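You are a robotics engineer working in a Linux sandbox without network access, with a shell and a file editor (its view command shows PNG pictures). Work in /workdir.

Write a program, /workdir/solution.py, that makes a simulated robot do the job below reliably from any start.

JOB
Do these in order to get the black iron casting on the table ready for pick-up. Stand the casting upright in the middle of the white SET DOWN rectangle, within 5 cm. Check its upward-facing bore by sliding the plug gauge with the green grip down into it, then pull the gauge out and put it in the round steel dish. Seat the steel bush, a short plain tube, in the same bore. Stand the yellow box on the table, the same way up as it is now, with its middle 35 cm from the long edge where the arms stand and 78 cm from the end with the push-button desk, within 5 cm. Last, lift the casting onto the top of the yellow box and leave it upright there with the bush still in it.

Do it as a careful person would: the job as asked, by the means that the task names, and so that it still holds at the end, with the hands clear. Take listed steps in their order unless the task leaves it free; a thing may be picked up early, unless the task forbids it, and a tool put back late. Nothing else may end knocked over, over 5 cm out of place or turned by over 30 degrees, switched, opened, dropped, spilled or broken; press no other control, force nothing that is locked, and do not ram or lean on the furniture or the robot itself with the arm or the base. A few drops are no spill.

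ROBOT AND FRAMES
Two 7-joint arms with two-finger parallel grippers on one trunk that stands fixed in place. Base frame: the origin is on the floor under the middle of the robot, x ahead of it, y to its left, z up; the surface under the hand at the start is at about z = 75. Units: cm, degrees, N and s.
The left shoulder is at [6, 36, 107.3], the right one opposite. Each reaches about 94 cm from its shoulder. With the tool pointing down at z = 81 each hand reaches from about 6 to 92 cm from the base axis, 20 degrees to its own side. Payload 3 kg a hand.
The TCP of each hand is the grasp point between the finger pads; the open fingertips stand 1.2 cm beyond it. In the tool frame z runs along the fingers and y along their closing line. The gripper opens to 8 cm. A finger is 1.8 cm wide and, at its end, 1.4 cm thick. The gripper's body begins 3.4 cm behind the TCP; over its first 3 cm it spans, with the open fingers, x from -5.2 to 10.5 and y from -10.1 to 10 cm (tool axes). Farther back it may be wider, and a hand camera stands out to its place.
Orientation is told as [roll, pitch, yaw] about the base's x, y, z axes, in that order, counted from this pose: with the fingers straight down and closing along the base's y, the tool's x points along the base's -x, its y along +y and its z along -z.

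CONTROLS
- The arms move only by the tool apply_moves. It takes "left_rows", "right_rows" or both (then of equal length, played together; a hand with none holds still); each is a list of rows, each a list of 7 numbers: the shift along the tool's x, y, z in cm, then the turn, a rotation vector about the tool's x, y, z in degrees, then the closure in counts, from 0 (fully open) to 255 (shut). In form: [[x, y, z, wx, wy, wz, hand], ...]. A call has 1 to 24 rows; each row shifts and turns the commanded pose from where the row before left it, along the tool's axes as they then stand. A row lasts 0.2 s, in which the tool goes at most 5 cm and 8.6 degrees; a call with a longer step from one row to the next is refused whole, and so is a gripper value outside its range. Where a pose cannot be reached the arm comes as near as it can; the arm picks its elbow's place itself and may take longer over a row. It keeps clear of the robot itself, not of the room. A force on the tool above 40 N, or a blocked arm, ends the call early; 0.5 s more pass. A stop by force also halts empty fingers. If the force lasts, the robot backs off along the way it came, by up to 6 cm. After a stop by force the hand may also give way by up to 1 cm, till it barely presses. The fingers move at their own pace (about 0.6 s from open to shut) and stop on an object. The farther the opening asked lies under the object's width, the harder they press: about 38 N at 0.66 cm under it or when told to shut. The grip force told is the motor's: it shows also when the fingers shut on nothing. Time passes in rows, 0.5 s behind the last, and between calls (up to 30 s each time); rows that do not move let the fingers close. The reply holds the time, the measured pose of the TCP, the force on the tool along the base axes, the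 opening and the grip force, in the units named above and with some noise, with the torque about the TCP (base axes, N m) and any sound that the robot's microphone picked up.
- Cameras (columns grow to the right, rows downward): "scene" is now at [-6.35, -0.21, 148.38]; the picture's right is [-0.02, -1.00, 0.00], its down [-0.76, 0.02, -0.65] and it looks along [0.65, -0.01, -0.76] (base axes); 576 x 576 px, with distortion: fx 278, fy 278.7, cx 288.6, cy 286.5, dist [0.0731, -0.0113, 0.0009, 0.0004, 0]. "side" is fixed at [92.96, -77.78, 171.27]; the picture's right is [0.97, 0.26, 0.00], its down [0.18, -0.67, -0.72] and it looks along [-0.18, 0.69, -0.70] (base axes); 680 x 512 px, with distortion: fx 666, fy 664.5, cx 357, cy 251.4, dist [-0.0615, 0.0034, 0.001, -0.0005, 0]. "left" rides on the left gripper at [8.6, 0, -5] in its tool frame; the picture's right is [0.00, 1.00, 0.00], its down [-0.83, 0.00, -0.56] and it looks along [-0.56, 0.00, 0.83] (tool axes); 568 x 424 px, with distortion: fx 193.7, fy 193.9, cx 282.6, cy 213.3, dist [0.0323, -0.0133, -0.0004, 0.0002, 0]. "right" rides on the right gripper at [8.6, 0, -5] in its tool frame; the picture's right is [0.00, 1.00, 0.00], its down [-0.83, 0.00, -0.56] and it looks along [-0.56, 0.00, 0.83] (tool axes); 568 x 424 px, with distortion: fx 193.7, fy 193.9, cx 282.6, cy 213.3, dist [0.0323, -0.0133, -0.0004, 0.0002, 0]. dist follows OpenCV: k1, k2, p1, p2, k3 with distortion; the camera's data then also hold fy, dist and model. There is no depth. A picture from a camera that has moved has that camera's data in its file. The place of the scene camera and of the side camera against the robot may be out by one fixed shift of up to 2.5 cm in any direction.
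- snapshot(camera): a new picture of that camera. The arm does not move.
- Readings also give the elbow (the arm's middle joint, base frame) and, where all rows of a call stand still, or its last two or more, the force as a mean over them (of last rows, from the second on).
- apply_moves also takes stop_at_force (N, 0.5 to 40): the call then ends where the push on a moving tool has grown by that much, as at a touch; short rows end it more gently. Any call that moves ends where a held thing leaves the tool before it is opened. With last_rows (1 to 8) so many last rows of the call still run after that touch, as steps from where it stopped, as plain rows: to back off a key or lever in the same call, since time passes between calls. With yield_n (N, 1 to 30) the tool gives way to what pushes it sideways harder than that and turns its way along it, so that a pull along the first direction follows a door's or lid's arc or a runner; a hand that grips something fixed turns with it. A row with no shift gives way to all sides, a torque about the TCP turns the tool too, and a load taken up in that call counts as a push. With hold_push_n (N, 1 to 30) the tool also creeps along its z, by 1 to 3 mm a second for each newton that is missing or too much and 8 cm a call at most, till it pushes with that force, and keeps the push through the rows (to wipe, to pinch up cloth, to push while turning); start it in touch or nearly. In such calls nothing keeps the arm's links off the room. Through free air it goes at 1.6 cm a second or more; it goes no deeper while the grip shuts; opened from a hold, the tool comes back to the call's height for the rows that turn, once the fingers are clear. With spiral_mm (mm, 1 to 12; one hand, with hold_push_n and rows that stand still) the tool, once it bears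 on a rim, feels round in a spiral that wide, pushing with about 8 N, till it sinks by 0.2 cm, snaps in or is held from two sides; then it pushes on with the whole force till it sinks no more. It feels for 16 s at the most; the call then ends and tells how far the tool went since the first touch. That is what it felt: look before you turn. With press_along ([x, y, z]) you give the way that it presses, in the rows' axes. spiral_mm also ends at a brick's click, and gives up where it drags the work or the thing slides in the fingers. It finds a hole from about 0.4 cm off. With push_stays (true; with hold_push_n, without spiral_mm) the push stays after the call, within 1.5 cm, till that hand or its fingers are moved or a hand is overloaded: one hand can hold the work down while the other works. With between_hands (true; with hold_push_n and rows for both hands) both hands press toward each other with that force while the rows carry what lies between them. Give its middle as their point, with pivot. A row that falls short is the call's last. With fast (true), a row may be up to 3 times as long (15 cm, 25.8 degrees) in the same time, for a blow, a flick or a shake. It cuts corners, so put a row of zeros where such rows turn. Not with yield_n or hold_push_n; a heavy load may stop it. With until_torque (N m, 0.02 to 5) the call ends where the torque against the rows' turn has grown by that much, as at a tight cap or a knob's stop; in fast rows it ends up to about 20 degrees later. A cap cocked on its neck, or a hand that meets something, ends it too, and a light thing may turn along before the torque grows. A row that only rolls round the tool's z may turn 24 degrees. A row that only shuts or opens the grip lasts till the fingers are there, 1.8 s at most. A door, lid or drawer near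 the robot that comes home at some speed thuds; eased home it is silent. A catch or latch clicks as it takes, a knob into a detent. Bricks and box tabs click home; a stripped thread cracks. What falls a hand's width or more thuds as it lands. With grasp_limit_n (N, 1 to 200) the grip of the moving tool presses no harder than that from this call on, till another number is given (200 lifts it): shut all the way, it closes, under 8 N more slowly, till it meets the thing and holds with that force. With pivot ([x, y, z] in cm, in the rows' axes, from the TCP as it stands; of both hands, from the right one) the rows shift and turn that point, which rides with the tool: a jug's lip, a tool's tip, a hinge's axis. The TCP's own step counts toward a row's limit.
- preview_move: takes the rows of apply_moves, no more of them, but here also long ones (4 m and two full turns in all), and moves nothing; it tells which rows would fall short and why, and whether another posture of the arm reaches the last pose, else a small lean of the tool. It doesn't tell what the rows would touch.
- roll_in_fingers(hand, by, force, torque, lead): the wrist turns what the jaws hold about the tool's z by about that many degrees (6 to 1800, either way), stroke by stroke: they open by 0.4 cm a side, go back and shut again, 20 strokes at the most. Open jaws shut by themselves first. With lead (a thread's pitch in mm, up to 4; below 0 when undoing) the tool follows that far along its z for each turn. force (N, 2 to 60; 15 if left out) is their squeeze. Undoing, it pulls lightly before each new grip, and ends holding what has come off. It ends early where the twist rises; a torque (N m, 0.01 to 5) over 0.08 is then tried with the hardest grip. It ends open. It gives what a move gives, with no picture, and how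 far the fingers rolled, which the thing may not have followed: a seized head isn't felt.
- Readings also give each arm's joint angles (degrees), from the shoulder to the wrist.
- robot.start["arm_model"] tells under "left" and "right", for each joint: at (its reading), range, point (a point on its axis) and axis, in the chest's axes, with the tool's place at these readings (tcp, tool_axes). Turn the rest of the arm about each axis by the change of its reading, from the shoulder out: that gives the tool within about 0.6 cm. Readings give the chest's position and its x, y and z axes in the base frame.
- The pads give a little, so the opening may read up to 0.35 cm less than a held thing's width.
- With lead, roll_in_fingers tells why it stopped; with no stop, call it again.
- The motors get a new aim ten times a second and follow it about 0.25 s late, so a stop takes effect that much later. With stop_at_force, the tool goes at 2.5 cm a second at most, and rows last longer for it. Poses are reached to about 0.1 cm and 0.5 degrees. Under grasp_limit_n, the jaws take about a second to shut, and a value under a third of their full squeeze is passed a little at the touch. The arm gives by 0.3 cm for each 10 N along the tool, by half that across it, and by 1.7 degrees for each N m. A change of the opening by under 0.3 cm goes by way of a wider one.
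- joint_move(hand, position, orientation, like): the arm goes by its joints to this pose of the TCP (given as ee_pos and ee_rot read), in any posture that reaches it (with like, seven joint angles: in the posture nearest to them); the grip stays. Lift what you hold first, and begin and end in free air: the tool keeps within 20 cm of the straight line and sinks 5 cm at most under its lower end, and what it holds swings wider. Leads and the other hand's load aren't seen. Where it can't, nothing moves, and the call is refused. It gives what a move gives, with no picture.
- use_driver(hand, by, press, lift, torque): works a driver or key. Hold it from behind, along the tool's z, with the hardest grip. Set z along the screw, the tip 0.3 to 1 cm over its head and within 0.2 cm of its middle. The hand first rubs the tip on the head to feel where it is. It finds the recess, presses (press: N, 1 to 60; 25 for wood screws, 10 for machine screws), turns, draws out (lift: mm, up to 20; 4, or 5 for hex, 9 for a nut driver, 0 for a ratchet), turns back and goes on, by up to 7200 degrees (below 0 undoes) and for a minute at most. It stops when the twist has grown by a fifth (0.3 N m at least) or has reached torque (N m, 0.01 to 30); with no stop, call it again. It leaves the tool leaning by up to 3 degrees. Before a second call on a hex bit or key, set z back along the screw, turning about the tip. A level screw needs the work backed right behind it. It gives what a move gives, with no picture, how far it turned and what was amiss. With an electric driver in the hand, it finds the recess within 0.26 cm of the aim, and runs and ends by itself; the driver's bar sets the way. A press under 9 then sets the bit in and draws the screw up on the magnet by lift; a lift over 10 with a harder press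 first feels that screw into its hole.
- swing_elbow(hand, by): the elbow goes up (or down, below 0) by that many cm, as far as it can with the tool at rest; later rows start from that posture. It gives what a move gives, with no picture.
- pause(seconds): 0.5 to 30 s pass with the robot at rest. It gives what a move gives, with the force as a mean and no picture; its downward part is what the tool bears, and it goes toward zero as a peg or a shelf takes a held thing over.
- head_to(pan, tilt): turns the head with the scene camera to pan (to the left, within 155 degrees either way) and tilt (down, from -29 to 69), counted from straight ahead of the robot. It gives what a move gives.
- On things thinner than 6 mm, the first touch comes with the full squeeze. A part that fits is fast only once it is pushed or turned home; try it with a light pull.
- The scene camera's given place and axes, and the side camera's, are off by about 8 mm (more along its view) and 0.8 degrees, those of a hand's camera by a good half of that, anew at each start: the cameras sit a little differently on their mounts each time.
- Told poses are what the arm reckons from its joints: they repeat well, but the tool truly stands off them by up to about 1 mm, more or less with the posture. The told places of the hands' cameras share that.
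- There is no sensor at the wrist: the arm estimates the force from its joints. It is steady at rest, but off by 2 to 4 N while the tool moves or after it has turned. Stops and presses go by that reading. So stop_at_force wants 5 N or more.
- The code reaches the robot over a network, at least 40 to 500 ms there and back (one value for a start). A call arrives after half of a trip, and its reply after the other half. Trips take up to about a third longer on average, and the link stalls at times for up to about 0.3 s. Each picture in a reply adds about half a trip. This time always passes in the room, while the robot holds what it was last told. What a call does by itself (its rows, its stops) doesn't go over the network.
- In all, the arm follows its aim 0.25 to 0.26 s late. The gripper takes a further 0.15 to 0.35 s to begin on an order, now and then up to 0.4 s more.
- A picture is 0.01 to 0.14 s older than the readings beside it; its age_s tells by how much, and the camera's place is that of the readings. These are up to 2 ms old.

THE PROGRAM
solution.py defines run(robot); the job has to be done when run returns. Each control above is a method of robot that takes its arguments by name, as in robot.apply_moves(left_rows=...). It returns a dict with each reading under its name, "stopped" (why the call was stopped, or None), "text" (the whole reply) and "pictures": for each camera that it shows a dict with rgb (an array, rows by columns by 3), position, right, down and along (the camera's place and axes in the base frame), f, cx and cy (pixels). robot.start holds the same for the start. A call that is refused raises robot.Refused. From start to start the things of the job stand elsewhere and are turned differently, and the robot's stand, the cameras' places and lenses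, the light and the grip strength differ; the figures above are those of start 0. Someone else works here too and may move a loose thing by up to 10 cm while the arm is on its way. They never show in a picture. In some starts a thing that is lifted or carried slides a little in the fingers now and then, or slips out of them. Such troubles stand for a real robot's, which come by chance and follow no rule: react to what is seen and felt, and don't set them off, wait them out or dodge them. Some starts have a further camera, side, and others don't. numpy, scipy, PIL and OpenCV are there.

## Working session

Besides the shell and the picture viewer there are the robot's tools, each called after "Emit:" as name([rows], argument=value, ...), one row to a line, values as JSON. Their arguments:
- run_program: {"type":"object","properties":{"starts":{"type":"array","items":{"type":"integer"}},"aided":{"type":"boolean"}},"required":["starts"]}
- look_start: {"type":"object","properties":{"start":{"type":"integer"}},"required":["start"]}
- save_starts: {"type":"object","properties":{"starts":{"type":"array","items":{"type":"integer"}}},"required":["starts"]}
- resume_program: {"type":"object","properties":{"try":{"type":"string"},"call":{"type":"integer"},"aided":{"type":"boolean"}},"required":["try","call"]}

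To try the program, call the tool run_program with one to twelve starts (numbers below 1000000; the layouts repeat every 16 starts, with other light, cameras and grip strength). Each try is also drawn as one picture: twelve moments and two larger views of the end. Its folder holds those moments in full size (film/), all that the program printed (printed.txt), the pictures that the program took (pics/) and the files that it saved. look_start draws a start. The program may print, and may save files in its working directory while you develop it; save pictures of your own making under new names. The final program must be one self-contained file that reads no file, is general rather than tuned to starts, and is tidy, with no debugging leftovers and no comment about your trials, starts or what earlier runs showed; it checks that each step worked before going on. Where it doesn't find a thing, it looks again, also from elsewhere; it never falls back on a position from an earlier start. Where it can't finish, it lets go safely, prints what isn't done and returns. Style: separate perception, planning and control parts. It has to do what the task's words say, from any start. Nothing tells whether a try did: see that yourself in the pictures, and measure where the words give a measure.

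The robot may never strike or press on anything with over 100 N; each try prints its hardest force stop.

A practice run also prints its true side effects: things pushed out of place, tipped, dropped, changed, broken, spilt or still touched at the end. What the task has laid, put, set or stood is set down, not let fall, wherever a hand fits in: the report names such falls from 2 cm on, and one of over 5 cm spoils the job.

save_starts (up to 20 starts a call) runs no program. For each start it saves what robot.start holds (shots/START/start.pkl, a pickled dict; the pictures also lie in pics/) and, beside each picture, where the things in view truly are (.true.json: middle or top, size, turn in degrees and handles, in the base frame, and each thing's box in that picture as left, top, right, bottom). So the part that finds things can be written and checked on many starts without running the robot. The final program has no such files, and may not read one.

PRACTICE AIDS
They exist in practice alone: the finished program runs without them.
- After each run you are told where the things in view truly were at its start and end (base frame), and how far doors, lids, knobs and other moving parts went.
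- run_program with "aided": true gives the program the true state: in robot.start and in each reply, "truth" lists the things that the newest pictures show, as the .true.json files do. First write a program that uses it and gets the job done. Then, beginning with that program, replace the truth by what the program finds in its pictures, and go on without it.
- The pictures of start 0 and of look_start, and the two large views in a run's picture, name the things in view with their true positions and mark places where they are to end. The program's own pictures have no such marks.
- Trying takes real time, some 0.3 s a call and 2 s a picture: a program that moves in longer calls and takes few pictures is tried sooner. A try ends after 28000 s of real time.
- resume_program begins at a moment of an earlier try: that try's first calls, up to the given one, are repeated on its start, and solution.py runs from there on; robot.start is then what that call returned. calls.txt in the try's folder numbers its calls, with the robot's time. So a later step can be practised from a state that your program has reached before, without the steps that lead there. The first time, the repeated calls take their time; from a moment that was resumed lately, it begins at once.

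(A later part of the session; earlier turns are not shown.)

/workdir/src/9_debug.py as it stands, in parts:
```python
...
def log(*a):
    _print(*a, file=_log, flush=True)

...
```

Emit:
run_program(starts=[4], aided=true)

```text
start 4: the program ran to its end; ended at 407 s after 185 calls; force stops 0; side effects: none; picture: runs/021_start4/film.png
truly, at the start (base frame, cm): iron casting middle [36.1, -23.7, 79.9], turned 27.0 degrees; fixture table set-down area top [61.0, 17.0, 75.0], turned 180.0 degrees; plug gauge middle [44.5, 17.2, 80.2], turned -153.0 degrees; bore top [33.1, -25.6, 76.2], turned 27.0 degrees; steel parts dish middle [37.5, 30.6, 77.1], turned -178.0 degrees; steel bush middle [71.7, -6.2, 77.6], turned 110.0 degrees; yellow box middle [71.9, -29.0, 85.8], turned -1.0 degrees; fixture table top [83.0, 3.0, 75.0], turned 180.0 degrees
truly, at the end (base frame, cm): iron casting middle [60.8, -20.2, 101.5], turned -91.0 degrees; fixture table set-down area top [61.0, 17.0, 75.0], turned 180.0 degrees; plug gauge middle [37.5, 30.6, 81.6], turned -93.0 degrees; bore top [60.4, -16.7, 97.8], turned -91.0 degrees; steel parts dish middle [37.5, 30.6, 77.1], turned -178.0 degrees; steel bush middle [60.4, -16.6, 100.4], turned 34.0 degrees; yellow box middle [59.8, -20.1, 85.8], turned -1.0 degrees; fixture table top [83.0, 3.0, 75.0], turned 180.0 degrees; outer green start button middle [57.5, 48.7, 81.8], slid to -0.0 (shut 0.0, open 0.4); blue reset button middle [63.5, 48.7, 81.8], slid to -0.0 (shut 0.0, open 0.4); red emergency stop middle [70.5, 48.7, 83.6], slid to 0.0 (shut 0.0, open 0.8)
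truly, parts that move: outer green start button slides from 0 (shut) to 4 (open) mm: -0 at the start, -0 to -0 on the way, -0 at the end; blue reset button slides from 0 (shut) to 4 (open) mm: -0 at the start, -0 to -0 on the way, -0 at the end; red emergency stop slides from 0 (shut) to 8 (open) mm: 0 at the start, 0 to 0 on the way, 0 at the end; power switch turns from 0 (shut) to 90 (open) degrees: 90 at the start, 90 to 90 on the way, 90 at the end
The job is done.
```

```bash
cd /workdir; grep -E "swing|STEP|way_to_rest" runs/021_start4/log.txt | cut -c1-170 | head -50
```

```text
STEP survey
way_to_rest ['left'] -> (0.17, array([ 44.,  28., 113., -45.,   0.])) (0.0s)
   t3 swing left [ 44.  28. 113. -45.   0.] [ 18 -31  -5 140  -3  70 -31] -> [ 11 -30   1 140   1  71 -34] 1.3s
way_to_rest ['right'] -> (0.31, array([ 42., -44., 113.,  40.,   0.])) (0.0s)
   t23 swing right [ 42. -44. 113.  40.   0.] [-16 -34   3 143   2  71 -54] -> [  2 -35 -12 143  -7  72 -46] 1.7s
STEP casting_to_area
way_to_rest ['left'] -> (0.29, array([ 44.,  28., 113., -45.,   0.])) (0.0s)
   t46 swing left [ 44.  28. 113. -45.   0.] [ -5 -32  15 140   8  71 -40] -> [ 10 -31   2 140   1  70 -34] 1.7s
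   t52 swing left [ 28.96 -22.66 105.    27.    20.  ] [ 10 -31   2 140   1  70 -34] -> [104  20 -34  99  -9  67 102] 5.6s
   t56 swing right [ 41.65 -25.17 105.   207.    28.  ] [  2 -35 -12 143  -7  72 -46] -> [  33  -12  -13  132   -6   87 -185] 4.5s
way_to_rest ['left'] -> (0.56, array([ 44.,  28., 113., -45.,   0.])) (0.1s)
way_to_rest ['right'] -> (0.36, array([ 42., -44., 113.,  40.,   0.])) (0.1s)
   t104 swing right [ 42. -44. 113.  40.   0.] [ 12 -37 -21 142 -13  73 -41] -> [  2 -35 -12 143  -7  72 -46] 2.2s
way_to_rest ['left'] -> (0.5, array([ 53.38,  25.23, 107.  , -60.  ,   0.  ])) (0.1s)
   t110 swing left [ 44.  28. 113. -45.   0.] [-39 -16  49 130  14  61 -58] -> [ 11 -30   1 140   0  70 -34] 2.8s
STEP check_bore
way_to_rest ['left'] -> (0.24, array([ 44.,  28., 113., -45.,   0.])) (0.0s)
   t122 swing left [ 44.  28. 113. -45.   0.] [ 23 -31  -9 140  -5  71 -28] -> [ 11 -30   1 140   0  70 -34] 1.6s
STEP gauge_to_dish
STEP seat_bush
way_to_rest ['left'] -> (0.28, array([ 44.,  28., 113., -45.,   0.])) (0.0s)
   t194 swing left [ 44.  28. 113. -45.   0.] [ 21 -31  -8 140  -4  71 -30] -> [ 11 -30   1 140   0  71 -34] 1.4s
STEP move_box
way_to_rest ['left'] -> (0.15, array([ 44.,  28., 113., -45.,   0.])) (0.0s)
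   t240 swing left [ 44.  28. 113. -45.   0.] [  4 -31   6 140   4  70 -36] -> [ 11 -31   1 140   0  70 -34] 1.4s
way_to_rest ['right'] -> (0.29, array([ 42., -44., 113.,  40.,   0.])) (0.0s)
   t252 swing right [ 42. -44. 113.  40.   0.] [ 15 -38 -23 143 -14  73 -40] -> [  2 -35 -12 143  -7  72 -46] 1.5s
way_to_rest ['left'] -> (0.24, array([ 44.,  28., 113., -45.,   0.])) (0.0s)
   t284 swing left [ 44.  28. 113. -45.   0.] [ 15 -30  -3 140  -1  71 -32] -> [ 11 -30   1 140   1  71 -34] 1.2s
STEP casting_to_box
way_to_rest ['right'] -> (0.24, array([ 42., -44., 113.,  40.,   0.])) (0.0s)
   t298 swing right [ 42. -44. 113.  40.   0.] [ -8 -34  -4 143  -2  72 -50] -> [  2 -35 -12 143  -7  72 -46] 1.3s
   t302 swing left [ 61.24  24.65 105.   -60.    28.  ] [ 11 -30   1 140   1  71 -34] -> [ -1  -2   9 130  36  40 -77] 3.7s
   t305 swing right [ 59.49  11.67 105.   120.    22.  ] [  2 -35 -12 142  -7  72 -46] -> [ 16  33  27  81   8  66 -84] 3.1s
way_to_rest ['left'] -> (0.25, array([ 44.,  28., 113., -45.,   0.])) (0.1s)
way_to_rest ['right'] -> (0.31, array([ 42., -44., 113.,  40.,   0.])) (0.0s)
   t352 swing left [ 44.  28. 113. -45.   0.] [  3 -31   8 140   4  71 -37] -> [ 11 -30   1 140   1  71 -34] 2.0s
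way_to_rest ['right'] -> (0.31, array([ 42., -44., 113.,  40.,   0.])) (0.0s)
   t357 swing right [ 42. -44. 113.  40.   0.] [-27 -35  12 142   8  72 -59] -> [  2 -35 -12 143  -7  72 -46] 2.1s
STEP survey
way_to_rest ['right'] -> (0.25, array([ 42., -44., 113.,  40.,   0.])) (0.1s)
   t384 swing right [ 42. -44. 113.  40.   0.] [ -6 -34  -6 143  -4  72 -49] -> [  1 -35 -12 143  -7  72 -46] 1.3s
way_to_rest ['left'] -> (0.29, array([ 44.,  28., 113., -45.,   0.])) (0.0s)
   t407 swing left [ 44.  28. 113. -45.   0.] [ -5 -32  14 140   8  71 -40] -> [ 11 -31   1 140   0  70 -34] 1.6s
```

Emit:
run_program(starts=[3,5,7,9,10,11,12,13,14,15], aided=true)

```text
start 3: the program ran to its end; ended at 419 s after 203 calls; force stops 0; side effects: none; picture: runs/022_start3/film.png
truly, at the start (base frame, cm): iron casting middle [50.4, -27.7, 79.9], turned 81.0 degrees; fixture table set-down area top [61.0, 17.0, 75.0], turned -180.0 degrees; plug gauge middle [46.6, 7.5, 80.2], turned 87.0 degrees; bore top [50.3, -31.2, 76.2], turned 81.0 degrees; steel parts dish middle [32.7, 10.7, 77.1], turned -153.0 degrees; steel bush middle [58.8, 2.7, 77.6], turned 114.0 degrees; yellow box middle [73.0, -28.4, 85.8], turned 0.0 degrees; fixture table top [83.0, 3.0, 75.0], turned -180.0 degrees
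truly, at the end (base frame, cm): iron casting middle [60.6, -20.2, 101.5], turned 89.0 degrees; fixture table set-down area top [61.0, 17.0, 75.0], turned -180.0 degrees; plug gauge middle [32.6, 10.7, 81.6], turned -33.0 degrees; bore top [61.0, -23.7, 97.8], turned 89.0 degrees; steel parts dish middle [32.7, 10.7, 77.1], turned -153.0 degrees; steel bush middle [61.0, -23.7, 100.4], turned 23.0 degrees; yellow box middle [59.8, -20.2, 85.8], turned -1.0 degrees; fixture table top [83.0, 3.0, 75.0], turned -180.0 degrees; outer green start button middle [57.5, 48.7, 81.8], slid to -0.0 (shut 0.0, open 0.4); blue reset button middle [63.5, 48.7, 81.8], slid to -0.0 (shut 0.0, open 0.4); red emergency stop middle [70.5, 48.7, 83.6], slid to 0.0 (shut 0.0, open 0.8)
truly, parts that move: outer green start button slides from 0 (shut) to 4 (open) mm: -0 at the start, -0 to -0 on the way, -0 at the end; blue reset button slides from 0 (shut) to 4 (open) mm: -0 at the start, -0 to -0 on the way, -0 at the end; red emergency stop slides from 0 (shut) to 8 (open) mm: 0 at the start, 0 to 0 on the way, 0 at the end; power switch turns from 0 (shut) to 90 (open) degrees: 90 at the start, 90 to 90 on the way, 90 at the end
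  aside box [ 73.  -28.4  75.    0. ] [array([ 75.5, -34.4,  75. ,   0. ])]
The job is done.

start 5: the program ran to its end; ended at 469 s after 207 calls; force stops 0; side effects: none; picture: runs/022_start5/film.png
truly, at the start (base frame, cm): iron casting middle [46.3, 7.2, 79.9], turned -100.0 degrees; fixture table set-down area top [61.0, 22.0, 75.0], turned 180.0 degrees; plug gauge middle [34.0, 2.5, 80.2], turned -103.0 degrees; bore top [46.5, 10.7, 76.2], turned -100.0 degrees; steel parts dish middle [32.4, 25.5, 77.1], turned -91.0 degrees; steel bush middle [78.3, 3.0, 77.6], turned 69.0 degrees; yellow box middle [81.4, -34.9, 85.8], turned 180.0 degrees; fixture table top [83.0, 8.0, 75.0], turned 180.0 degrees
truly, at the end (base frame, cm): iron casting middle [59.4, -15.0, 101.5], turned -90.0 degrees; fixture table set-down area top [61.0, 22.0, 75.0], turned 180.0 degrees; plug gauge middle [32.4, 25.4, 81.6], turned -27.0 degrees; bore top [58.9, -11.5, 97.8], turned -90.0 degrees; steel parts dish middle [32.4, 25.5, 77.1], turned -91.0 degrees; steel bush middle [58.9, -11.4, 100.4], turned 129.0 degrees; yellow box middle [60.0, -15.0, 85.8], turned -180.0 degrees; fixture table top [83.0, 8.0, 75.0], turned 180.0 degrees; outer green start button middle [57.5, 53.7, 81.8], slid to -0.0 (shut 0.0, open 0.4); blue reset button middle [63.5, 53.7, 81.8], slid to -0.0 (shut 0.0, open 0.4)
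truly, parts that move: outer green start button slides from 0 (shut) to 4 (open) mm: -0 at the start, -0 to -0 on the way, -0 at the end; blue reset button slides from 0 (shut) to 4 (open) mm: -0 at the start, -0 to -0 on the way, -0 at the end; red emergency stop slides from 0 (shut) to 8 (open) mm: 0 at the start, 0 to 0 on the way, 0 at the end; power switch turns from 0 (shut) to 90 (open) degrees: 90 at the start, 90 to 90 on the way, 90 at the end; pressure knob turns from 0 (shut) to 240 (open) degrees: 150 at the start, 150 to 150 on the way, 150 at the end; marking punch slides from 0 (shut) to 52 (open) mm: 0 at the start, 0 to 0 on the way, 0 at the end
  aside gauge [  34.     2.5   75.  -103. ] [array([  34. ,   -5.5,   75. , -103. ])]
The job is done.

start 7: the program ran to its end; ended at 331 s after 185 calls; force stops 0; side effects: none; picture: runs/022_start7/film.png
truly, at the start (base frame, cm): iron casting middle [44.9, -9.5, 79.9], turned 142.0 degrees; fixture table set-down area top [56.0, 12.0, 75.0], turned -180.0 degrees; plug gauge middle [43.0, 16.0, 80.2], turned -154.0 degrees; bore top [47.9, -11.3, 76.2], turned 142.0 degrees; steel parts dish middle [37.7, 41.4, 77.1], turned -42.0 degrees; steel bush middle [61.2, -10.3, 77.6], turned -88.0 degrees; yellow box middle [68.0, -27.8, 85.8], turned 0.0 degrees; fixture table top [78.0, -2.0, 75.0], turned -180.0 degrees
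truly, at the end (base frame, cm): iron casting middle [55.6, -25.2, 101.5], turned 89.0 degrees; fixture table set-down area top [56.0, 12.0, 75.0], turned -180.0 degrees; plug gauge middle [37.6, 41.5, 81.6], turned 26.0 degrees; bore top [55.9, -28.7, 97.8], turned 89.0 degrees; steel parts dish middle [37.7, 41.4, 77.1], turned -42.0 degrees; steel bush middle [55.9, -28.7, 100.4], turned -134.0 degrees; yellow box middle [54.7, -25.2, 85.8], turned -1.0 degrees; fixture table top [78.0, -2.0, 75.0], turned -180.0 degrees; outer green start button middle [52.5, 43.7, 81.8], slid to -0.0 (shut 0.0, open 0.4); blue reset button middle [58.5, 43.7, 81.8], slid to -0.0 (shut 0.0, open 0.4); red emergency stop middle [65.5, 43.7, 83.6], slid to 0.0 (shut 0.0, open 0.8); power switch middle [72.5, 43.7, 82.4], turned to 90.0 degrees (shut 0.0, open 90.0)
truly, parts that move: outer green start button slides from 0 (shut) to 4 (open) mm: -0 at the start, -0 to -0 on the way, -0 at the end; blue reset button slides from 0 (shut) to 4 (open) mm: -0 at the start, -0 to -0 on the way, -0 at the end; red emergency stop slides from 0 (shut) to 8 (open) mm: 0 at the start, 0 to 0 on the way, 0 at the end; power switch turns from 0 (shut) to 90 (open) degrees: 90 at the start, 90 to 90 on the way, 90 at the end; inner green start button slides from 0 (shut) to 4 (open) mm: -0 at the start, -0 to -0 on the way, -0 at the end
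  SWING casting_to_box left [-25   3  39 122  32  52 -94] [-15   3  29 122  32  53 -94]
The job is done.

start 9: the program ran to its end; ended at 353 s after 185 calls; force stops 0; side effects: none; picture: runs/022_start9/film.png
truly, at the start (base frame, cm): iron casting middle [36.9, -3.8, 79.9], turned 178.0 degrees; fixture table set-down area top [56.0, 22.0, 75.0], turned 180.0 degrees; plug gauge middle [45.7, 19.5, 80.2], turned -179.0 degrees; bore top [40.4, -3.5, 76.2], turned 178.0 degrees; steel parts dish middle [38.4, 41.8, 77.1], turned -133.0 degrees; steel bush middle [54.3, -3.5, 77.6], turned -121.0 degrees; yellow box middle [68.0, -19.1, 85.8], turned 0.0 degrees; fixture table top [78.0, 8.0, 75.0], turned 180.0 degrees
truly, at the end (base frame, cm): iron casting middle [55.7, -15.1, 101.5], turned -91.0 degrees; fixture table set-down area top [56.0, 22.0, 75.0], turned 180.0 degrees; plug gauge middle [38.5, 41.9, 81.6], turned -105.0 degrees; bore top [55.3, -11.6, 97.8], turned -91.0 degrees; steel parts dish middle [38.4, 41.8, 77.1], turned -133.0 degrees; steel bush middle [55.2, -11.6, 100.4], turned 163.0 degrees; yellow box middle [54.8, -15.1, 85.8], turned -1.0 degrees; fixture table top [78.0, 8.0, 75.0], turned 180.0 degrees; outer green start button middle [52.5, 53.7, 81.8], slid to -0.0 (shut 0.0, open 0.4); blue reset button middle [58.5, 53.7, 81.8], slid to -0.0 (shut 0.0, open 0.4); red emergency stop middle [65.5, 53.7, 83.6], slid to 0.0 (shut 0.0, open 0.8)
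truly, parts that move: outer green start button slides from 0 (shut) to 4 (open) mm: -0 at the start, -0 to -0 on the way, -0 at the end; blue reset button slides from 0 (shut) to 4 (open) mm: -0 at the start, -0 to -0 on the way, -0 at the end; red emergency stop slides from 0 (shut) to 8 (open) mm: 0 at the start, 0 to 0 on the way, 0 at the end; power switch turns from 0 (shut) to 90 (open) degrees: 90 at the start, 90 to 90 on the way, 90 at the end
The job is done.

start 10: the program ran to its end; ended at 543 s after 278 calls; force stops 0; side effects: none; picture: runs/022_start10/film.png
truly, at the start (base frame, cm): iron casting middle [46.0, -18.0, 79.9], turned 29.0 degrees; fixture table set-down area top [61.0, 22.0, 75.0], turned -180.0 degrees; plug gauge middle [50.7, 7.9, 80.2], turned 46.0 degrees; bore top [43.1, -20.1, 76.2], turned 29.0 degrees; steel parts dish middle [40.1, 26.6, 77.1], turned 42.0 degrees; steel bush middle [61.0, -9.2, 77.6], turned 58.0 degrees; yellow box middle [69.4, -35.1, 85.8], turned 88.0 degrees; fixture table top [83.0, 8.0, 75.0], turned -180.0 degrees
truly, at the end (base frame, cm): iron casting middle [61.1, 22.1, 79.9], turned 91.0 degrees; fixture table set-down area top [61.0, 22.0, 75.0], turned -180.0 degrees; plug gauge middle [40.0, 26.7, 81.6], turned 101.0 degrees; bore top [61.5, 18.6, 76.2], turned 91.0 degrees; steel parts dish middle [40.1, 26.6, 77.1], turned 42.0 degrees; steel bush middle [65.7, 0.6, 76.4], turned 72.0 degrees; yellow box middle [75.3, -35.1, 85.8], turned 88.0 degrees; fixture table top [83.0, 8.0, 75.0], turned -180.0 degrees; bush tray middle [82.5, 5.4, 76.1], turned -180.0 degrees; outer green start button middle [57.5, 53.7, 81.8], slid to -0.0 (shut 0.0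, open 0.4)
truly, parts that move: outer green start button slides from 0 (shut) to 4 (open) mm: -0 at the start, -0 to -0 on the way, -0 at the end; blue reset button slides from 0 (shut) to 4 (open) mm: -0 at the start, -0 to -0 on the way, -0 at the end; red emergency stop slides from 0 (shut) to 8 (open) mm: 0 at the start, 0 to 0 on the way, 0 at the end; marking punch slides from 0 (shut) to 52 (open) mm: 0 at the start, 0 to 0 on the way, 0 at the end; power switch turns from 0 (shut) to 90 (open) degrees: 90 at the start, 90 to 90 on the way, 90 at the end; pressure knob turns from 0 (shut) to 240 (open) degrees: 150 at the start, 150 to 150 on the way, 150 at the end; inner green start button slides from 0 (shut) to 4 (open) mm: -0 at the start, -0 to -0 on the way, -0 at the end
  aside box [ 69.4 -35.1  75.   88. ] [array([ 75.4, -35.1,  75. ,  88. ])]
  STOP t138 the right hand fell short
Setback: the right hand fell short
  STOP t182 stopped in row 6 (left hand): the held thing left the tool; the commanded pose is now the measured one
Setback: stopped in row 6 (left hand): the held thing left the tool; the commanded pose is now the measured one
  STOP t303 stopped in row 21 (left hand): the held thing left the tool; the commanded pose is now the measured one
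Setback: stopped in row 21 (left hand): the held thing left the tool; the commanded pose is now the measured one
  TILTED bush [65.7, 0.6, 76.4] 90
Setback: the bush is not to be seen
  TILTED bush [65.7, 0.6, 76.4] 90
Setback: the bush is not to be seen
  TILTED bush [65.7, 0.6, 76.4] 90
Setback: the bush is not to be seen
  TILTED bush [65.7, 0.6, 76.4] 90
Setback: the bush is not to be seen
  TILTED bush [65.7, 0.6, 76.4] 90
Setback: the bush is not to be seen
  TILTED bush [65.7, 0.6, 76.4] 90
Setback: the bush is not to be seen
Not done

start 11: the program ran to its end; ended at 417 s after 222 calls; force stops 1, the hardest at 40 N; side effects: none; picture: runs/022_start11/film.png
truly, at the start (base frame, cm): iron casting middle [49.4, -5.0, 79.9], turned -96.0 degrees; fixture table set-down area top [61.0, 17.0, 75.0], turned -180.0 degrees; plug gauge middle [39.8, 5.9, 80.2], turned 63.0 degrees; bore top [49.4, -1.5, 76.2], turned -96.0 degrees; steel parts dish middle [33.2, 25.6, 77.1], turned 96.0 degrees; steel bush middle [76.1, 1.4, 77.6], turned -154.0 degrees; yellow box middle [73.0, -27.2, 85.8], turned 0.0 degrees; fixture table top [83.0, 3.0, 75.0], turned -180.0 degrees; red emergency stop middle [70.5, 48.7, 83.6], slid to 0.0 (shut 0.0, open 0.8); outer green start button middle [57.5, 48.7, 81.8], slid to -0.0 (shut 0.0, open 0.4)
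truly, at the end (base frame, cm): iron casting middle [60.9, -20.1, 101.5], turned -91.0 degrees; fixture table set-down area top [61.0, 17.0, 75.0], turned -180.0 degrees; plug gauge middle [33.2, 25.6, 81.6], turned 138.0 degrees; bore top [60.5, -16.6, 97.8], turned -91.0 degrees; steel parts dish middle [33.2, 25.6, 77.1], turned 96.0 degrees; steel bush middle [60.5, -16.6, 100.4], turned 174.0 degrees; yellow box middle [59.9, -20.1, 85.8], turned -1.0 degrees; fixture table top [83.0, 3.0, 75.0], turned -180.0 degrees; outer green start button middle [57.5, 48.7, 81.8], slid to -0.0 (shut 0.0, open 0.4); blue reset button middle [63.5, 48.7, 81.8], slid to -0.0 (shut 0.0, open 0.4); red emergency stop middle [70.5, 48.7, 83.6], slid to 0.0 (shut 0.0, open 0.8)
truly, parts that move: red emergency stop slides from 0 (shut) to 8 (open) mm: 0 at the start, 0 to 0 on the way, 0 at the end; outer green start button slides from 0 (shut) to 4 (open) mm: -0 at the start, -0 to -0 on the way, -0 at the end; blue reset button slides from 0 (shut) to 4 (open) mm: -0 at the start, -0 to -0 on the way, -0 at the end; power switch turns from 0 (shut) to 90 (open) degrees: 90 at the start, 90 to 90 on the way, 90 at the end; pressure knob turns from 0 (shut) to 240 (open) degrees: 150 at the start, 150 to 150 on the way, 150 at the end
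  STOP t276 stopped in row 1 (right hand): the force on the tool passed its limit at 40 N (the readings are from after the
Setback: stopped in row 1 (right hand): the force on the tool passed its limit at 40 N (the readings are from after the stop); th
The job is done.

start 12: the program ran to its end; ended at 500 s after 268 calls; force stops 1, the hardest at 40 N; side effects: none; picture: runs/022_start12/film.png
truly, at the start (base frame, cm): iron casting middle [43.7, -19.3, 79.9], turned 73.0 degrees; fixture table set-down area top [71.0, 27.0, 75.0], turned -180.0 degrees; plug gauge middle [55.9, 11.2, 80.2], turned -93.0 degrees; bore top [43.1, -22.8, 76.2], turned 73.0 degrees; steel parts dish middle [44.9, 28.4, 77.1], turned -143.0 degrees; steel bush middle [70.9, 8.6, 77.6], turned 75.0 degrees; yellow box middle [83.0, -29.4, 85.8], turned 0.0 degrees; fixture table top [93.0, 13.0, 75.0], turned -180.0 degrees
truly, at the end (base frame, cm): iron casting middle [70.4, 26.7, 79.9], turned 88.0 degrees; fixture table set-down area top [71.0, 27.0, 75.0], turned -180.0 degrees; plug gauge middle [45.0, 28.7, 81.6], turned -34.0 degrees; bore top [70.7, 23.2, 76.2], turned 88.0 degrees; steel parts dish middle [44.9, 28.4, 77.1], turned -143.0 degrees; steel bush middle [67.0, 6.1, 76.4], turned 123.0 degrees; yellow box middle [83.0, -29.4, 85.8], turned 0.0 degrees; fixture table top [93.0, 13.0, 75.0], turned -180.0 degrees; bush tray middle [92.5, 10.1, 76.1], turned -180.0 degrees; outer green start button middle [67.5, 58.7, 81.8], slid to -0.0 (shut 0.0, open 0.4)
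truly, parts that move: outer green start button slides from 0 (shut) to 4 (open) mm: -0 at the start, -0 to -0 on the way, -0 at the end; blue reset button slides from 0 (shut) to 4 (open) mm: -0 at the start, -0 to -0 on the way, -0 at the end; red emergency stop slides from 0 (shut) to 8 (open) mm: 0 at the start, 0 to 0 on the way, 0 at the end; power switch turns from 0 (shut) to 90 (open) degrees: 90 at the start, 90 to 90 on the way, 90 at the end; pressure knob turns from 0 (shut) to 240 (open) degrees: 150 at the start, 150 to 150 on the way, 150 at the end; inner green start button slides from 0 (shut) to 4 (open) mm: -0 at the start, -0 to -0 on the way, -0 at the end
  STOP t59 stopped in row 5 (right hand): the force on the tool passed its limit at 40 N (the readings are from after the
Setback: stopped in row 5 (right hand): the force on the tool passed its limit at 40 N (the readings are from after the stop); th
  STOP t255 stopped in row 2 (left hand): the held thing left the tool; the commanded pose is now the measured one
Setback: stopped in row 2 (left hand): the held thing left the tool; the commanded pose is now the measured one
  TILTED bush [67.0, 6.1, 76.4] 90
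Setback: the bush is not to be seen
  TILTED bush [67.0, 6.1, 76.4] 90
Setback: the bush is not to be seen
  TILTED bush [67.0, 6.1, 76.4] 90
Setback: the bush is not to be seen
  TILTED bush [67.0, 6.1, 76.4] 90
Setback: the bush is not to be seen
  TILTED bush [67.0, 6.1, 76.4] 90
Setback: the bush is not to be seen
  TILTED bush [67.0, 6.1, 76.4] 90
Setback: the bush is not to be seen
  TILTED bush [67.0, 6.1, 76.4] 90
Setback: the bush is not to be seen
Not done

start 13: the program ran to its end; ended at 362 s after 188 calls; force stops 0; side effects: none; picture: runs/022_start13/film.png
truly, at the start (base frame, cm): iron casting middle [34.4, -5.4, 79.9], turned -75.0 degrees; fixture table set-down area top [61.0, 27.0, 75.0], turned 180.0 degrees; plug gauge middle [46.1, 13.7, 80.2], turned 92.0 degrees; bore top [33.1, -2.1, 76.2], turned -75.0 degrees; steel parts dish middle [36.5, 30.7, 77.1], turned 38.0 degrees; steel bush middle [53.8, -0.8, 77.6], turned 43.0 degrees; yellow box middle [74.2, -24.7, 85.8], turned -92.0 degrees; fixture table top [83.0, 13.0, 75.0], turned 180.0 degrees
truly, at the end (base frame, cm): iron casting middle [59.9, -11.0, 101.5], turned -63.0 degrees; fixture table set-down area top [61.0, 27.0, 75.0], turned 180.0 degrees; plug gauge middle [36.5, 30.8, 81.6], turned 133.0 degrees; bore top [57.9, -8.0, 97.8], turned -63.0 degrees; steel parts dish middle [36.5, 30.7, 77.1], turned 38.0 degrees; steel bush middle [57.9, -8.0, 100.4], turned 175.0 degrees; yellow box middle [59.8, -10.2, 85.8], turned -93.0 degrees; fixture table top [83.0, 13.0, 75.0], turned 180.0 degrees
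truly, parts that move: outer green start button slides from 0 (shut) to 4 (open) mm: -0 at the start, -0 to -0 on the way, -0 at the end; blue reset button slides from 0 (shut) to 4 (open) mm: -0 at the start, -0 to -0 on the way, -0 at the end; red emergency stop slides from 0 (shut) to 8 (open) mm: 0 at the start, 0 to 0 on the way, 0 at the end; power switch turns from 0 (shut) to 90 (open) degrees: 90 at the start, 90 to 90 on the way, 90 at the end; pressure knob turns from 0 (shut) to 240 (open) degrees: 150 at the start, 150 to 150 on the way, 150 at the end
The job is done.

start 14: the program ran to its end; ended at 92 s after 59 calls; force stops 0; side effects: none; picture: runs/022_start14/film.png
truly, at the start (base frame, cm): iron casting middle [39.1, -4.5, 79.9], turned 96.0 degrees; fixture table set-down area top [61.0, 17.0, 75.0], turned -180.0 degrees; plug gauge middle [46.4, 21.3, 80.2], turned -131.0 degrees; bore top [39.9, -7.9, 76.2], turned 96.0 degrees; steel parts dish middle [35.2, 41.1, 77.1], turned -135.0 degrees; steel bush middle [68.7, -2.3, 77.6], turned -22.0 degrees; yellow box middle [81.7, -30.1, 85.8], turned -91.0 degrees; fixture table top [83.0, 3.0, 75.0], turned -180.0 degrees
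truly, at the end (base frame, cm): iron casting middle [61.0, 17.0, 79.9], turned 91.0 degrees; fixture table set-down area top [61.0, 17.0, 75.0], turned -180.0 degrees; plug gauge middle [46.4, 21.3, 80.2], turned -131.0 degrees; bore top [61.4, 13.5, 76.2], turned 91.0 degrees; steel parts dish middle [35.2, 41.1, 77.1], turned -135.0 degrees; steel bush middle [68.7, -2.3, 77.6], turned -22.0 degrees; yellow box middle [81.7, -30.1, 85.8], turned -91.0 degrees; fixture table top [83.0, 3.0, 75.0], turned -180.0 degrees; outer green start button middle [57.5, 48.7, 81.8], slid to -0.0 (shut 0.0, open 0.4); blue reset button middle [63.5, 48.7, 81.8], slid to -0.0 (shut 0.0, open 0.4); red emergency stop middle [70.5, 48.7, 83.6], slid to 0.0 (shut 0.0, open 0.8); power switch middle [77.5, 48.7, 82.4], turned to 90.0 degrees (shut 0.0, open 90.0)
truly, parts that move: outer green start button slides from 0 (shut) to 4 (open) mm: -0 at the start, -0 to -0 on the way, -0 at the end; blue reset button slides from 0 (shut) to 4 (open) mm: -0 at the start, -0 to -0 on the way, -0 at the end; red emergency stop slides from 0 (shut) to 8 (open) mm: 0 at the start, 0 to 0 on the way, 0 at the end; power switch turns from 0 (shut) to 90 (open) degrees: 90 at the start, 90 to 90 on the way, 90 at the end
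  STOP t77 the right hand fell short
Setback: the right hand fell short
  STOP t83 the right hand fell short
Setback: the right hand fell short
  STOP t86 the right hand fell short
Setback: the right hand fell short
  STOP t87 the right hand fell short
Setback: the right hand fell short
  STOP t88 the right hand fell short
Setback: the right hand fell short
  STOP t89 the right hand fell short
Setback: the right hand fell short
  STOP t90 the right hand fell short
Setback: the right hand fell short
  STOP t91 the right hand fell short
Setback: the right hand fell short
  STOP t92 the right hand fell short
Setback: the right hand fell short
Not done

start 15: the program ran to its end; ended at 89 s after 53 calls; force stops 0; side effects: none; picture: runs/022_start15/film.png
truly, at the start (base frame, cm): iron casting middle [36.1, 0.6, 79.9], turned 82.0 degrees; fixture table set-down area top [61.0, 22.0, 75.0], turned 180.0 degrees; plug gauge middle [38.6, 19.6, 80.2], turned 150.0 degrees; bore top [36.0, -2.9, 76.2], turned 82.0 degrees; steel parts dish middle [37.0, 34.2, 77.1], turned 121.0 degrees; steel bush middle [53.8, -10.3, 77.6], turned -44.0 degrees; yellow box middle [82.9, -31.1, 85.8], turned 179.0 degrees; fixture table top [83.0, 8.0, 75.0], turned 180.0 degrees
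truly, at the end (base frame, cm): iron casting middle [61.1, 22.1, 79.9], turned 60.0 degrees; fixture table set-down area top [61.0, 22.0, 75.0], turned 180.0 degrees; plug gauge middle [38.6, 19.6, 80.2], turned 150.0 degrees; bore top [59.6, 18.8, 76.2], turned 60.0 degrees; steel parts dish middle [37.0, 34.2, 77.1], turned 121.0 degrees; steel bush middle [53.8, -10.3, 77.6], turned -44.0 degrees; yellow box middle [82.9, -31.1, 85.8], turned 179.0 degrees; fixture table top [83.0, 8.0, 75.0], turned 180.0 degrees; bush tray middle [82.5, 19.7, 76.1], turned 180.0 degrees; outer green start button middle [57.5, 53.7, 81.8], slid to -0.0 (shut 0.0, open 0.4); blue reset button middle [63.5, 53.7, 81.8], slid to -0.0 (shut 0.0, open 0.4); sponge middle [86.5, 7.7, 76.6]; red emergency stop middle [70.5, 53.7, 83.6], slid to 0.0 (shut 0.0, open 0.8); washer middle [75.0, -5.3, 75.1], turned 180.0 degrees; spanner middle [83.5, 0.4, 75.4], turned -177.0 degrees; power switch middle [77.5, 53.7, 82.4], turned to 90.0 degrees (shut 0.0, open 90.0)
truly, parts that move: outer green start button slides from 0 (shut) to 4 (open) mm: -0 at the start, -0 to -0 on the way, -0 at the end; blue reset button slides from 0 (shut) to 4 (open) mm: -0 at the start, -0 to -0 on the way, -0 at the end; red emergency stop slides from 0 (shut) to 8 (open) mm: 0 at the start, 0 to 0 on the way, 0 at the end; power switch turns from 0 (shut) to 90 (open) degrees: 90 at the start, 90 to 90 on the way, 90 at the end
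  STOP t84 the right hand fell short
Setback: the right hand fell short
Setback: it found no way there; nothing moved
Setback: it found no way there; nothing moved
Setback: it found no way there; nothing moved
Setback: it found no way there; nothing moved
Setback: it found no way there; nothing moved
Setback: it found no way there; nothing moved
Setback: it found no way there; nothing moved
Setback: it found no way there; nothing moved
Not done
```

```bash
cd /workdir; cat > dev/ctx.sh <<'EOF'
#!/bin/bash
# context round setbacks: ctx.sh RUN before after maxcount width
grep -m ${4:-2} -B ${2:-5} -A ${3:-1} "PRINT Setback" /workdir/runs/$1/log.txt | sed "s/'//g; s/np.float64//g; s/array//g" | grep -v "PRINT   STOP" | cut -c1-${5:-300}
EOF
chmod +x dev/ctx.sh; echo 14; dev/ctx.sh 022_start14 6 0 1 330; echo 15; dev/ctx.sh 022_start15 7 0 1 330; echo 10; dev/ctx.sh 022_start10 5 0 3 330
```

```text
14
   t74 set_opening (l, [64.85, 18.55, 79.42], [270.0, 22.0], F, [2, 1, 1], w, 3.2, 0, q, [-21, 42, 34, 116, 0, 25, -84]) (r, [56.78, 13.19, 83.6], [90.0, 28.0], F, [1, -2, 2], w, 3.2, 0, q, [28, 41, 16, 102, 30, 23, -78]) 
   t76 travel (l, [64.9, 18.56, 87.74], [270.0, 22.0], F, [4, 1, 0], w, 3.2, 0, q, [-26, 32, 40, 117, 3, 34, -84]) (r, [56.85, 13.14, 92.11], [90.0, 28.0], F, [0, -1, 0], w, 3.2, 0, q, [28, 32, 15, 104, 28, 30, -72]) 
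way_to_rest [left] -> (0.51, ([ 60.69,  20.37, 107.  , 270.  ,   0.  ])) (0.1s)
way_to_rest [right] -> (0.23, ([ 42., -44., 113.,  40.,   0.])) (0.1s)
   t77 travel (r, [56.8, 13.16, 99.17], [40.0, 0.0], F, [2, -2, -1], w, 3.2, 0, q, [28, 25, 14, 103, 25, 37, -68]) the right hand fell short
PRINT Setback: the right hand fell short
15
   t78 travel (l, [65.23, 21.46, 79.47], [240.0, 28.0], F, [4, 1, -14], w, 1.92, 43, q, [6, 40, 1, 102, 32, 54, -135]) (r, [55.53, 20.99, 84.19], [60.0, 20.0], F, [-1, 4, 8], w, 1.6, 43, q, [-87, -69, 118, 86, 82, 51, -51]) 
   t80 set_opening (l, [65.11, 21.4, 79.28], [240.0, 28.0], F, [1, 0, 0], w, 3.2, 0, q, [7, 40, 1, 103, 32, 53, -135]) (r, [55.54, 20.78, 83.8], [60.0, 20.0], F, [-1, 0, 1], w, 3.2, 0, q, [-86, -69, 119, 87, 82, 50, -52]) 
   t82 travel (l, [65.1, 21.39, 88.26], [240.0, 28.0], F, [0, 1, -1], w, 3.2, 0, q, [6, 30, 1, 105, 30, 60, -131]) (r, [55.49, 20.74, 92.88], [60.0, 20.0], F, [-1, 1, 0], w, 3.2, 0, q, [-83, -63, 112, 89, 76, 56, -48]) 
way_to_rest [left] -> (4.18, ([ 60.94,  22.8 , 107.  , 240.  ,  28.  ])) (0.1s)
way_to_rest [right] -> (1.04, ([ 42., -44., 113.,  40.,   0.])) (0.1s)
   t84 travel (r, [55.48, 20.78, 97.79], [40.0, 0.0], F, [0, 0, 1], w, 3.2, 0, q, [-82, -60, 109, 88, 72, 60, -46]) the right hand fell short
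PRINT Setback: the right hand fell short
10
   t137 travel (l, [64.85, 23.55, 87.6], [270.0, 28.0], F, [1, 1, -2], w, 3.19, 0, q, [-20, 28, 28, 118, 25, 37, -105]) (r, [56.86, 18.15, 91.65], [90.0, 20.0], F, [0, 0, -2], w, 3.19, 0, q, [-95, -54, 125, 87, 69, 59, -81]) 
way_to_rest [left] -> (1.82, ([ 48.16,  27.08, 107.  , 270.  ,  28.  ])) (0.1s)
way_to_rest [right] -> (0.71, ([ 42., -44., 113.,  40.,   0.])) (0.1s)
   t138 travel (r, [56.88, 18.14, 97.11], [40.0, 0.0], F, [1, -1, 0], w, 3.19, 0, q, [-94, -50, 122, 86, 66, 63, -78]) the right hand fell short
PRINT Setback: the right hand fell short
--
   t176 travel (l, [50.66, 7.96, 88.11], [-60.0, 0.0], F, [0, 2, -1], w, 5.59, 0, q, [19, 14, 13, 132, -6, 34, -24]) 
   t178 feel (l, [50.73, 7.96, 84.7], [-60.0, 0.0], F, [0, 0, 1], w, 5.59, 0, q, [20, 19, 12, 132, -8, 30, -22]) 
   t180 set_opening (l, [50.72, 7.96, 84.71], [-60.0, 0.0], F, [-1, 0, 1], w, 3.1, 42, q, [20, 19, 12, 132, -8, 30, -22]) 
   t182 travel (l, [50.69, 7.96, 89.16], [-60.0, 0.0], F, [1, 0, -2], w, 0.0, 32, q, [19, 13, 13, 132, -5, 35, -24]) stopped in row 6 (left hand): the held thing left the tool; the commanded pose is now the measured one
PRINT Setback: stopped in row 6 (left hand): the held thing left the tool; the commanded pose is now the measured one
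--
   t297 travel (l, [61.01, -9.19, 84.63], [-75.0, 0.0], F, [1, 0, -3], w, 2.7, 42, q, [29, 45, 13, 86, -12, 50, -29]) 
   t298 travel (l, [60.98, -9.22, 92.17], [-75.0, 0.0], F, [2, -1, -2], w, 2.7, 42, q, [28, 39, 15, 86, -11, 57, -30]) 
bring_peg [left, bush, (0.0), casting] -> (0.69, ([61.5 , 18.6 , 81.35, 30.  ,  0.  ])) (0.1s)
   t303 travel (l, [61.33, 8.96, 107.0], [-6.0, 0.0], F, [1, 1, 0], w, 0.0, 32, q, [22, 12, 5, 103, -1, 65, 21]) stopped in row 21 (left hand): the held thing left the tool; the commanded pose is now the measured one
PRINT Setback: stopped in row 21 (left hand): the held thing left the tool; the commanded pose is now the measured one
```

```bash
cd /workdir; echo 11; dev/ctx.sh 022_start11 8 3 1 330; echo 12; dev/ctx.sh 022_start12 7 2 2 380
```

```text
11
find [casting] -> [ 58.8  19.9  75.  -59. ] (0.0s)
find [casting] -> [ 58.8  19.9  75.  -59. ] (0.0s)
   t271 feel (l, [62.5, 22.47, 88.43], [-59.0, 28.0], F, [1, 1, 0], w, 3.81, 0, q, [21, 18, -8, 128, 61, 25, -99]) (r, [58.41, 13.86, 84.22], [121.0, 28.0], F, [2, 0, 1], w, 3.76, 0, q, [18, 50, 26, 87, 12, 45, -94]) 
find [casting] -> [ 58.8  19.9  75.  -59. ] (0.0s)
find [casting] -> [ 58.8  19.9  75.  -59. ] (0.0s)
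   t274 feel (l, [62.49, 22.43, 83.44], [-59.0, 28.0], F, [0, -2, 2], w, 3.81, 0, q, [18, 25, -4, 125, 69, 23, -108]) (r, [58.41, 13.82, 79.22], [121.0, 28.0], F, [0, -1, 2], w, 3.76, 0, q, [19, 55, 25, 85, 11, 42, -95]) 
   t276 set_opening (l, [62.57, 22.58, 83.46], [-59.0, 28.0], F, [0, -2, -2], w, 1.6, 32, q, [18, 25, -4, 125, 69, 23, -108]) (r, [58.34, 13.78, 79.21], [121.0, 28.0], F, [0, 0, 0], w, 1.9, 31, q, [19, 55, 25, 85, 11, 42, -95]) stopped in row 1 (right hand): the force on the tool passed its limit at 40 N (the readings are from a
PRINT Setback: stopped in row 1 (right hand): the force on the tool passed its limit at 40 N (the readings are from after the stop); th
   t277 set_opening (l, [62.57, 22.58, 83.45], [-59.0, 28.0], F, [0, -1, -1], w, 3.2, 0, q, [18, 25, -4, 125, 69, 22, -108]) (r, [58.34, 13.77, 79.21], [121.0, 28.0], F, [1, 1, 0], w, 3.2, 0, q, [19, 55, 25, 85, 11, 42, -95]) 
   t279 travel (l, [62.54, 22.6, 92.38], [-59.0, 28.0], F, [1, -2, 0], w, 3.2, 0, q, [21, 13, -9, 129, 53, 28, -92]) (r, [58.35, 13.77, 88.24], [121.0, 28.0], F, [0, 1, -3], w, 3.2, 0, q, [17, 46, 27, 88, 11, 48, -92]) 
STEP survey
12
   t52 feel (l, [47.93, -19.01, 84.22], [253.0, 22.0], F, [0, 2, 0], w, 3.81, 0, q, [13, 48, 40, 103, -18, 28, -52]) (r, [38.71, -21.74, 88.43], [73.0, 28.0], F, [3, 1, 1], w, 3.84, 0, q, [-2, -12, 27, 165, 79, 26, -121]) 
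find [casting] -> [ 43.1 -22.8  75.   73. ] (0.0s)
find [casting] -> [ 43.1 -22.8  75.   73. ] (0.0s)
   t55 feel (l, [47.98, -18.99, 79.25], [253.0, 22.0], F, [0, 0, 1], w, 3.81, 0, q, [16, 53, 37, 101, -20, 25, -52]) (r, [38.69, -21.73, 83.47], [73.0, 28.0], F, [-2, 0, 0], w, 3.84, 0, q, [-2, 1, 27, 161, 94, 20, -139]) 
   t57 set_opening (l, [47.9, -19.01, 79.27], [253.0, 22.0], F, [2, -1, 1], w, 1.9, 43, q, [16, 53, 37, 101, -20, 25, -52]) (r, [38.59, -21.68, 83.42], [73.0, 28.0], F, [-4, 2, 0], w, 1.6, 43, q, [-2, 1, 27, 161, 94, 20, -139]) 
   t59 move_casting (l, [47.81, -19.25, 80.18], [253.0, 23.0], F, [-1, -1, 2], w, 2.14, 0, q, [15, 52, 38, 101, -19, 25, -52]) (r, [38.44, -21.82, 83.76], [72.0, 28.0], F, [-2, -6, -15], w, 1.6, 43, q, [-2, 0, 27, 161, 92, 20, -136]) stopped in row 5 (right hand): the force on the tool passed its limit at 40 N (the readings are from after the stop); the commanded pose is now th
PRINT Setback: stopped in row 5 (right hand): the force on the tool passed its limit at 40 N (the readings are from after the stop); th
   t61 set_opening (l, [47.78, -19.11, 80.01], [253.0, 23.0], F, [0, -1, 0], w, 3.2, 0, q, [15, 52, 38, 102, -19, 25, -52]) (r, [38.56, -21.71, 84.18], [72.0, 28.0], F, [0, -2, -1], w, 3.2, 0, q, [-1, -1, 27, 162, 92, 20, -136]) 
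   t63 travel (l, [47.86, -19.08, 88.99], [253.0, 23.0], F, [1, -1, -1], w, 3.2, 0, q, [10, 43, 44, 104, -15, 32, -52]) (r, [38.45, -21.69, 93.19], [72.0, 28.0], F, [1, -2, -3], w, 3.2, 0, q, [-2, -25, 26, 168, 67, 34, -107]) 
--
find [bush] -> [70.9  8.6 75.  75. ] (0.0s)
   t248 travel (l, [70.93, 8.61, 82.92], [-45.0, 0.0], F, [1, 2, 0], w, 5.19, 0, q, [18, 45, 6, 88, -6, 47, -19]) 
   t250 feel (l, [70.95, 8.61, 80.18], [-45.0, 0.0], F, [0, 0, 0], w, 5.19, 0, q, [18, 48, 6, 88, -7, 45, -18]) 
   t253 set_opening (l, [70.95, 8.63, 80.15], [-45.0, 0.0], F, [0, 0, 0], w, 2.75, 43, q, [18, 48, 6, 88, -7, 45, -18]) 
   t254 travel (l, [70.93, 8.64, 84.66], [-45.0, 0.0], F, [0, 0, -1], w, 0.0, 0, q, [18, 43, 6, 89, -6, 48, -19]) 
   t255 travel (l, [70.99, 8.68, 85.56], [-45.0, -0.0], F, [0, 0, 1], w, 0.0, 32, q, [17, 42, 7, 89, -6, 49, -19]) stopped in row 2 (left hand): the held thing left the tool; the commanded pose is now the measured one
PRINT Setback: stopped in row 2 (left hand): the held thing left the tool; the commanded pose is now the measured one
   t257 set_opening (l, [70.93, 8.66, 85.38], [-45.0, -0.0], F, [0, 0, 1], w, 3.71, 0, q, [17, 42, 7, 89, -6, 49, -19]) 
   t259 travel (l, [70.96, 8.64, 95.35], [-45.0, 0.0], F, [0, 0, 0], w, 3.71, 0, q, [17, 34, 8, 87, -5, 60, -20]) 
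```

```bash
cd /workdir; grep -h "^held" runs/022_start*/log.txt runs/021*/log.txt | awk '{print}' | sort | uniq -c | sort -rn | head -40; grep -h -E "move_casting" runs/022_start12/log.txt | sed "s/'//g" | sed -E 's/, q, \[[^]]*\]//g' | cut -c1-220
```

```text
      2 held plug gauge [ 0.03 -0.01 -0.01] 0
      1 held steel bush [0.08 0.06 0.  ] 0
      1 held steel bush [0.05 0.01 0.07] 0
      1 held steel bush [-0.08 -0.01  0.03] 0
      1 held steel bush [-0.07 -0.1  -0.03] 0
      1 held steel bush [-0.07 -0.01  0.05] 0
      1 held steel bush [-0.05  0.01  0.03] 0
      1 held steel bush [-0.04 -0.03 -0.1 ] 0
      1 held steel bush [-0.02 -0.05  0.06] 0
      1 held steel bush [ 0.08  0.09 -0.04] 0
      1 held steel bush [ 0.07  0.   -0.  ] 0
      1 held steel bush [ 0.04 -0.03 -0.03] 0
      1 held steel bush [ 0.01 -0.04  0.01] 0
      1 held steel bush [ 0.01 -0.03 -0.15] 0
      1 held steel bush [ 0.01  0.   -0.07] 0
      1 held plug gauge [0.1  0.08 0.02] 0
      1 held plug gauge [0.1  0.01 0.01] 0
      1 held plug gauge [0.09 0.04 0.09] 0
      1 held plug gauge [0.07 0.05 0.01] 0
      1 held plug gauge [0.07 0.05 0.  ] 0
      1 held plug gauge [0.06 0.02 0.07] 0
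      1 held plug gauge [0.01 0.03 0.05] 1
      1 held plug gauge [0.   0.08 0.04] 0
      1 held plug gauge [0.   0.02 0.01] 0
      1 held plug gauge [-0.06  0.04  0.01] 0
      1 held plug gauge [-0.04 -0.06  0.02] 0
      1 held plug gauge [-0.04  0.06 -0.02] 0
      1 held plug gauge [-0.03  0.    0.05] 0
      1 held plug gauge [-0.02 -0.01  0.05] 0
      1 held plug gauge [-0.02  0.03  0.05] 0
      1 held plug gauge [-0.02  0.    0.02] 0
      1 held plug gauge [-0.01  0.05  0.02] 0
      1 held plug gauge [-0.01  0.02  0.08] 0
      1 held plug gauge [-0.01  0.01 -0.01] 1
      1 held plug gauge [ 0.13  0.09 -0.  ] 0
      1 held plug gauge [ 0.09  0.06 -0.06] 0
      1 held plug gauge [ 0.08 -0.03  0.04] 0
      1 held plug gauge [ 0.07 -0.03  0.03] 0
      1 held plug gauge [ 0.07 -0.01  0.06] 0
      1 held plug gauge [ 0.06 -0.04  0.05] 0
   t59 move_casting (l, [47.81, -19.25, 80.18], [253.0, 23.0], F, [-1, -1, 2], w, 2.14, 0) (r, [38.44, -21.82, 83.76], [72.0, 28.0], F, [-2, -6, -15], w, 1.6, 43) stopped in row 5 (right hand): the force on the tool pass
   t127 move_casting (l, [47.67, -19.29, 81.12], [252.0, 22.0], F, [2, -2, -16], w, 1.9, 43) (r, [38.34, -21.88, 85.38], [72.0, 28.0], F, [-3, 2, -20], w, 1.6, 43) 
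   t129 move_casting (l, [47.69, -19.31, 92.68], [252.0, 22.0], F, [2, -4, -19], w, 1.9, 43) (r, [38.35, -21.86, 96.88], [72.0, 28.0], F, [-4, 3, -19], w, 1.6, 43) 
   t138 move_casting (l, [74.92, 28.53, 92.56], [270.0, 22.0], F, [0, -2, -21], w, 1.9, 43) (r, [66.74, 23.22, 96.74], [90.0, 28.0], F, [-3, 1, -14], w, 1.6, 44) 
   t140 move_casting (l, [74.88, 28.52, 81.26], [270.0, 22.0], F, [2, -3, -19], w, 1.9, 43) (r, [66.74, 23.22, 85.51], [90.0, 28.0], F, [-5, 2, -13], w, 1.6, 43) 
```

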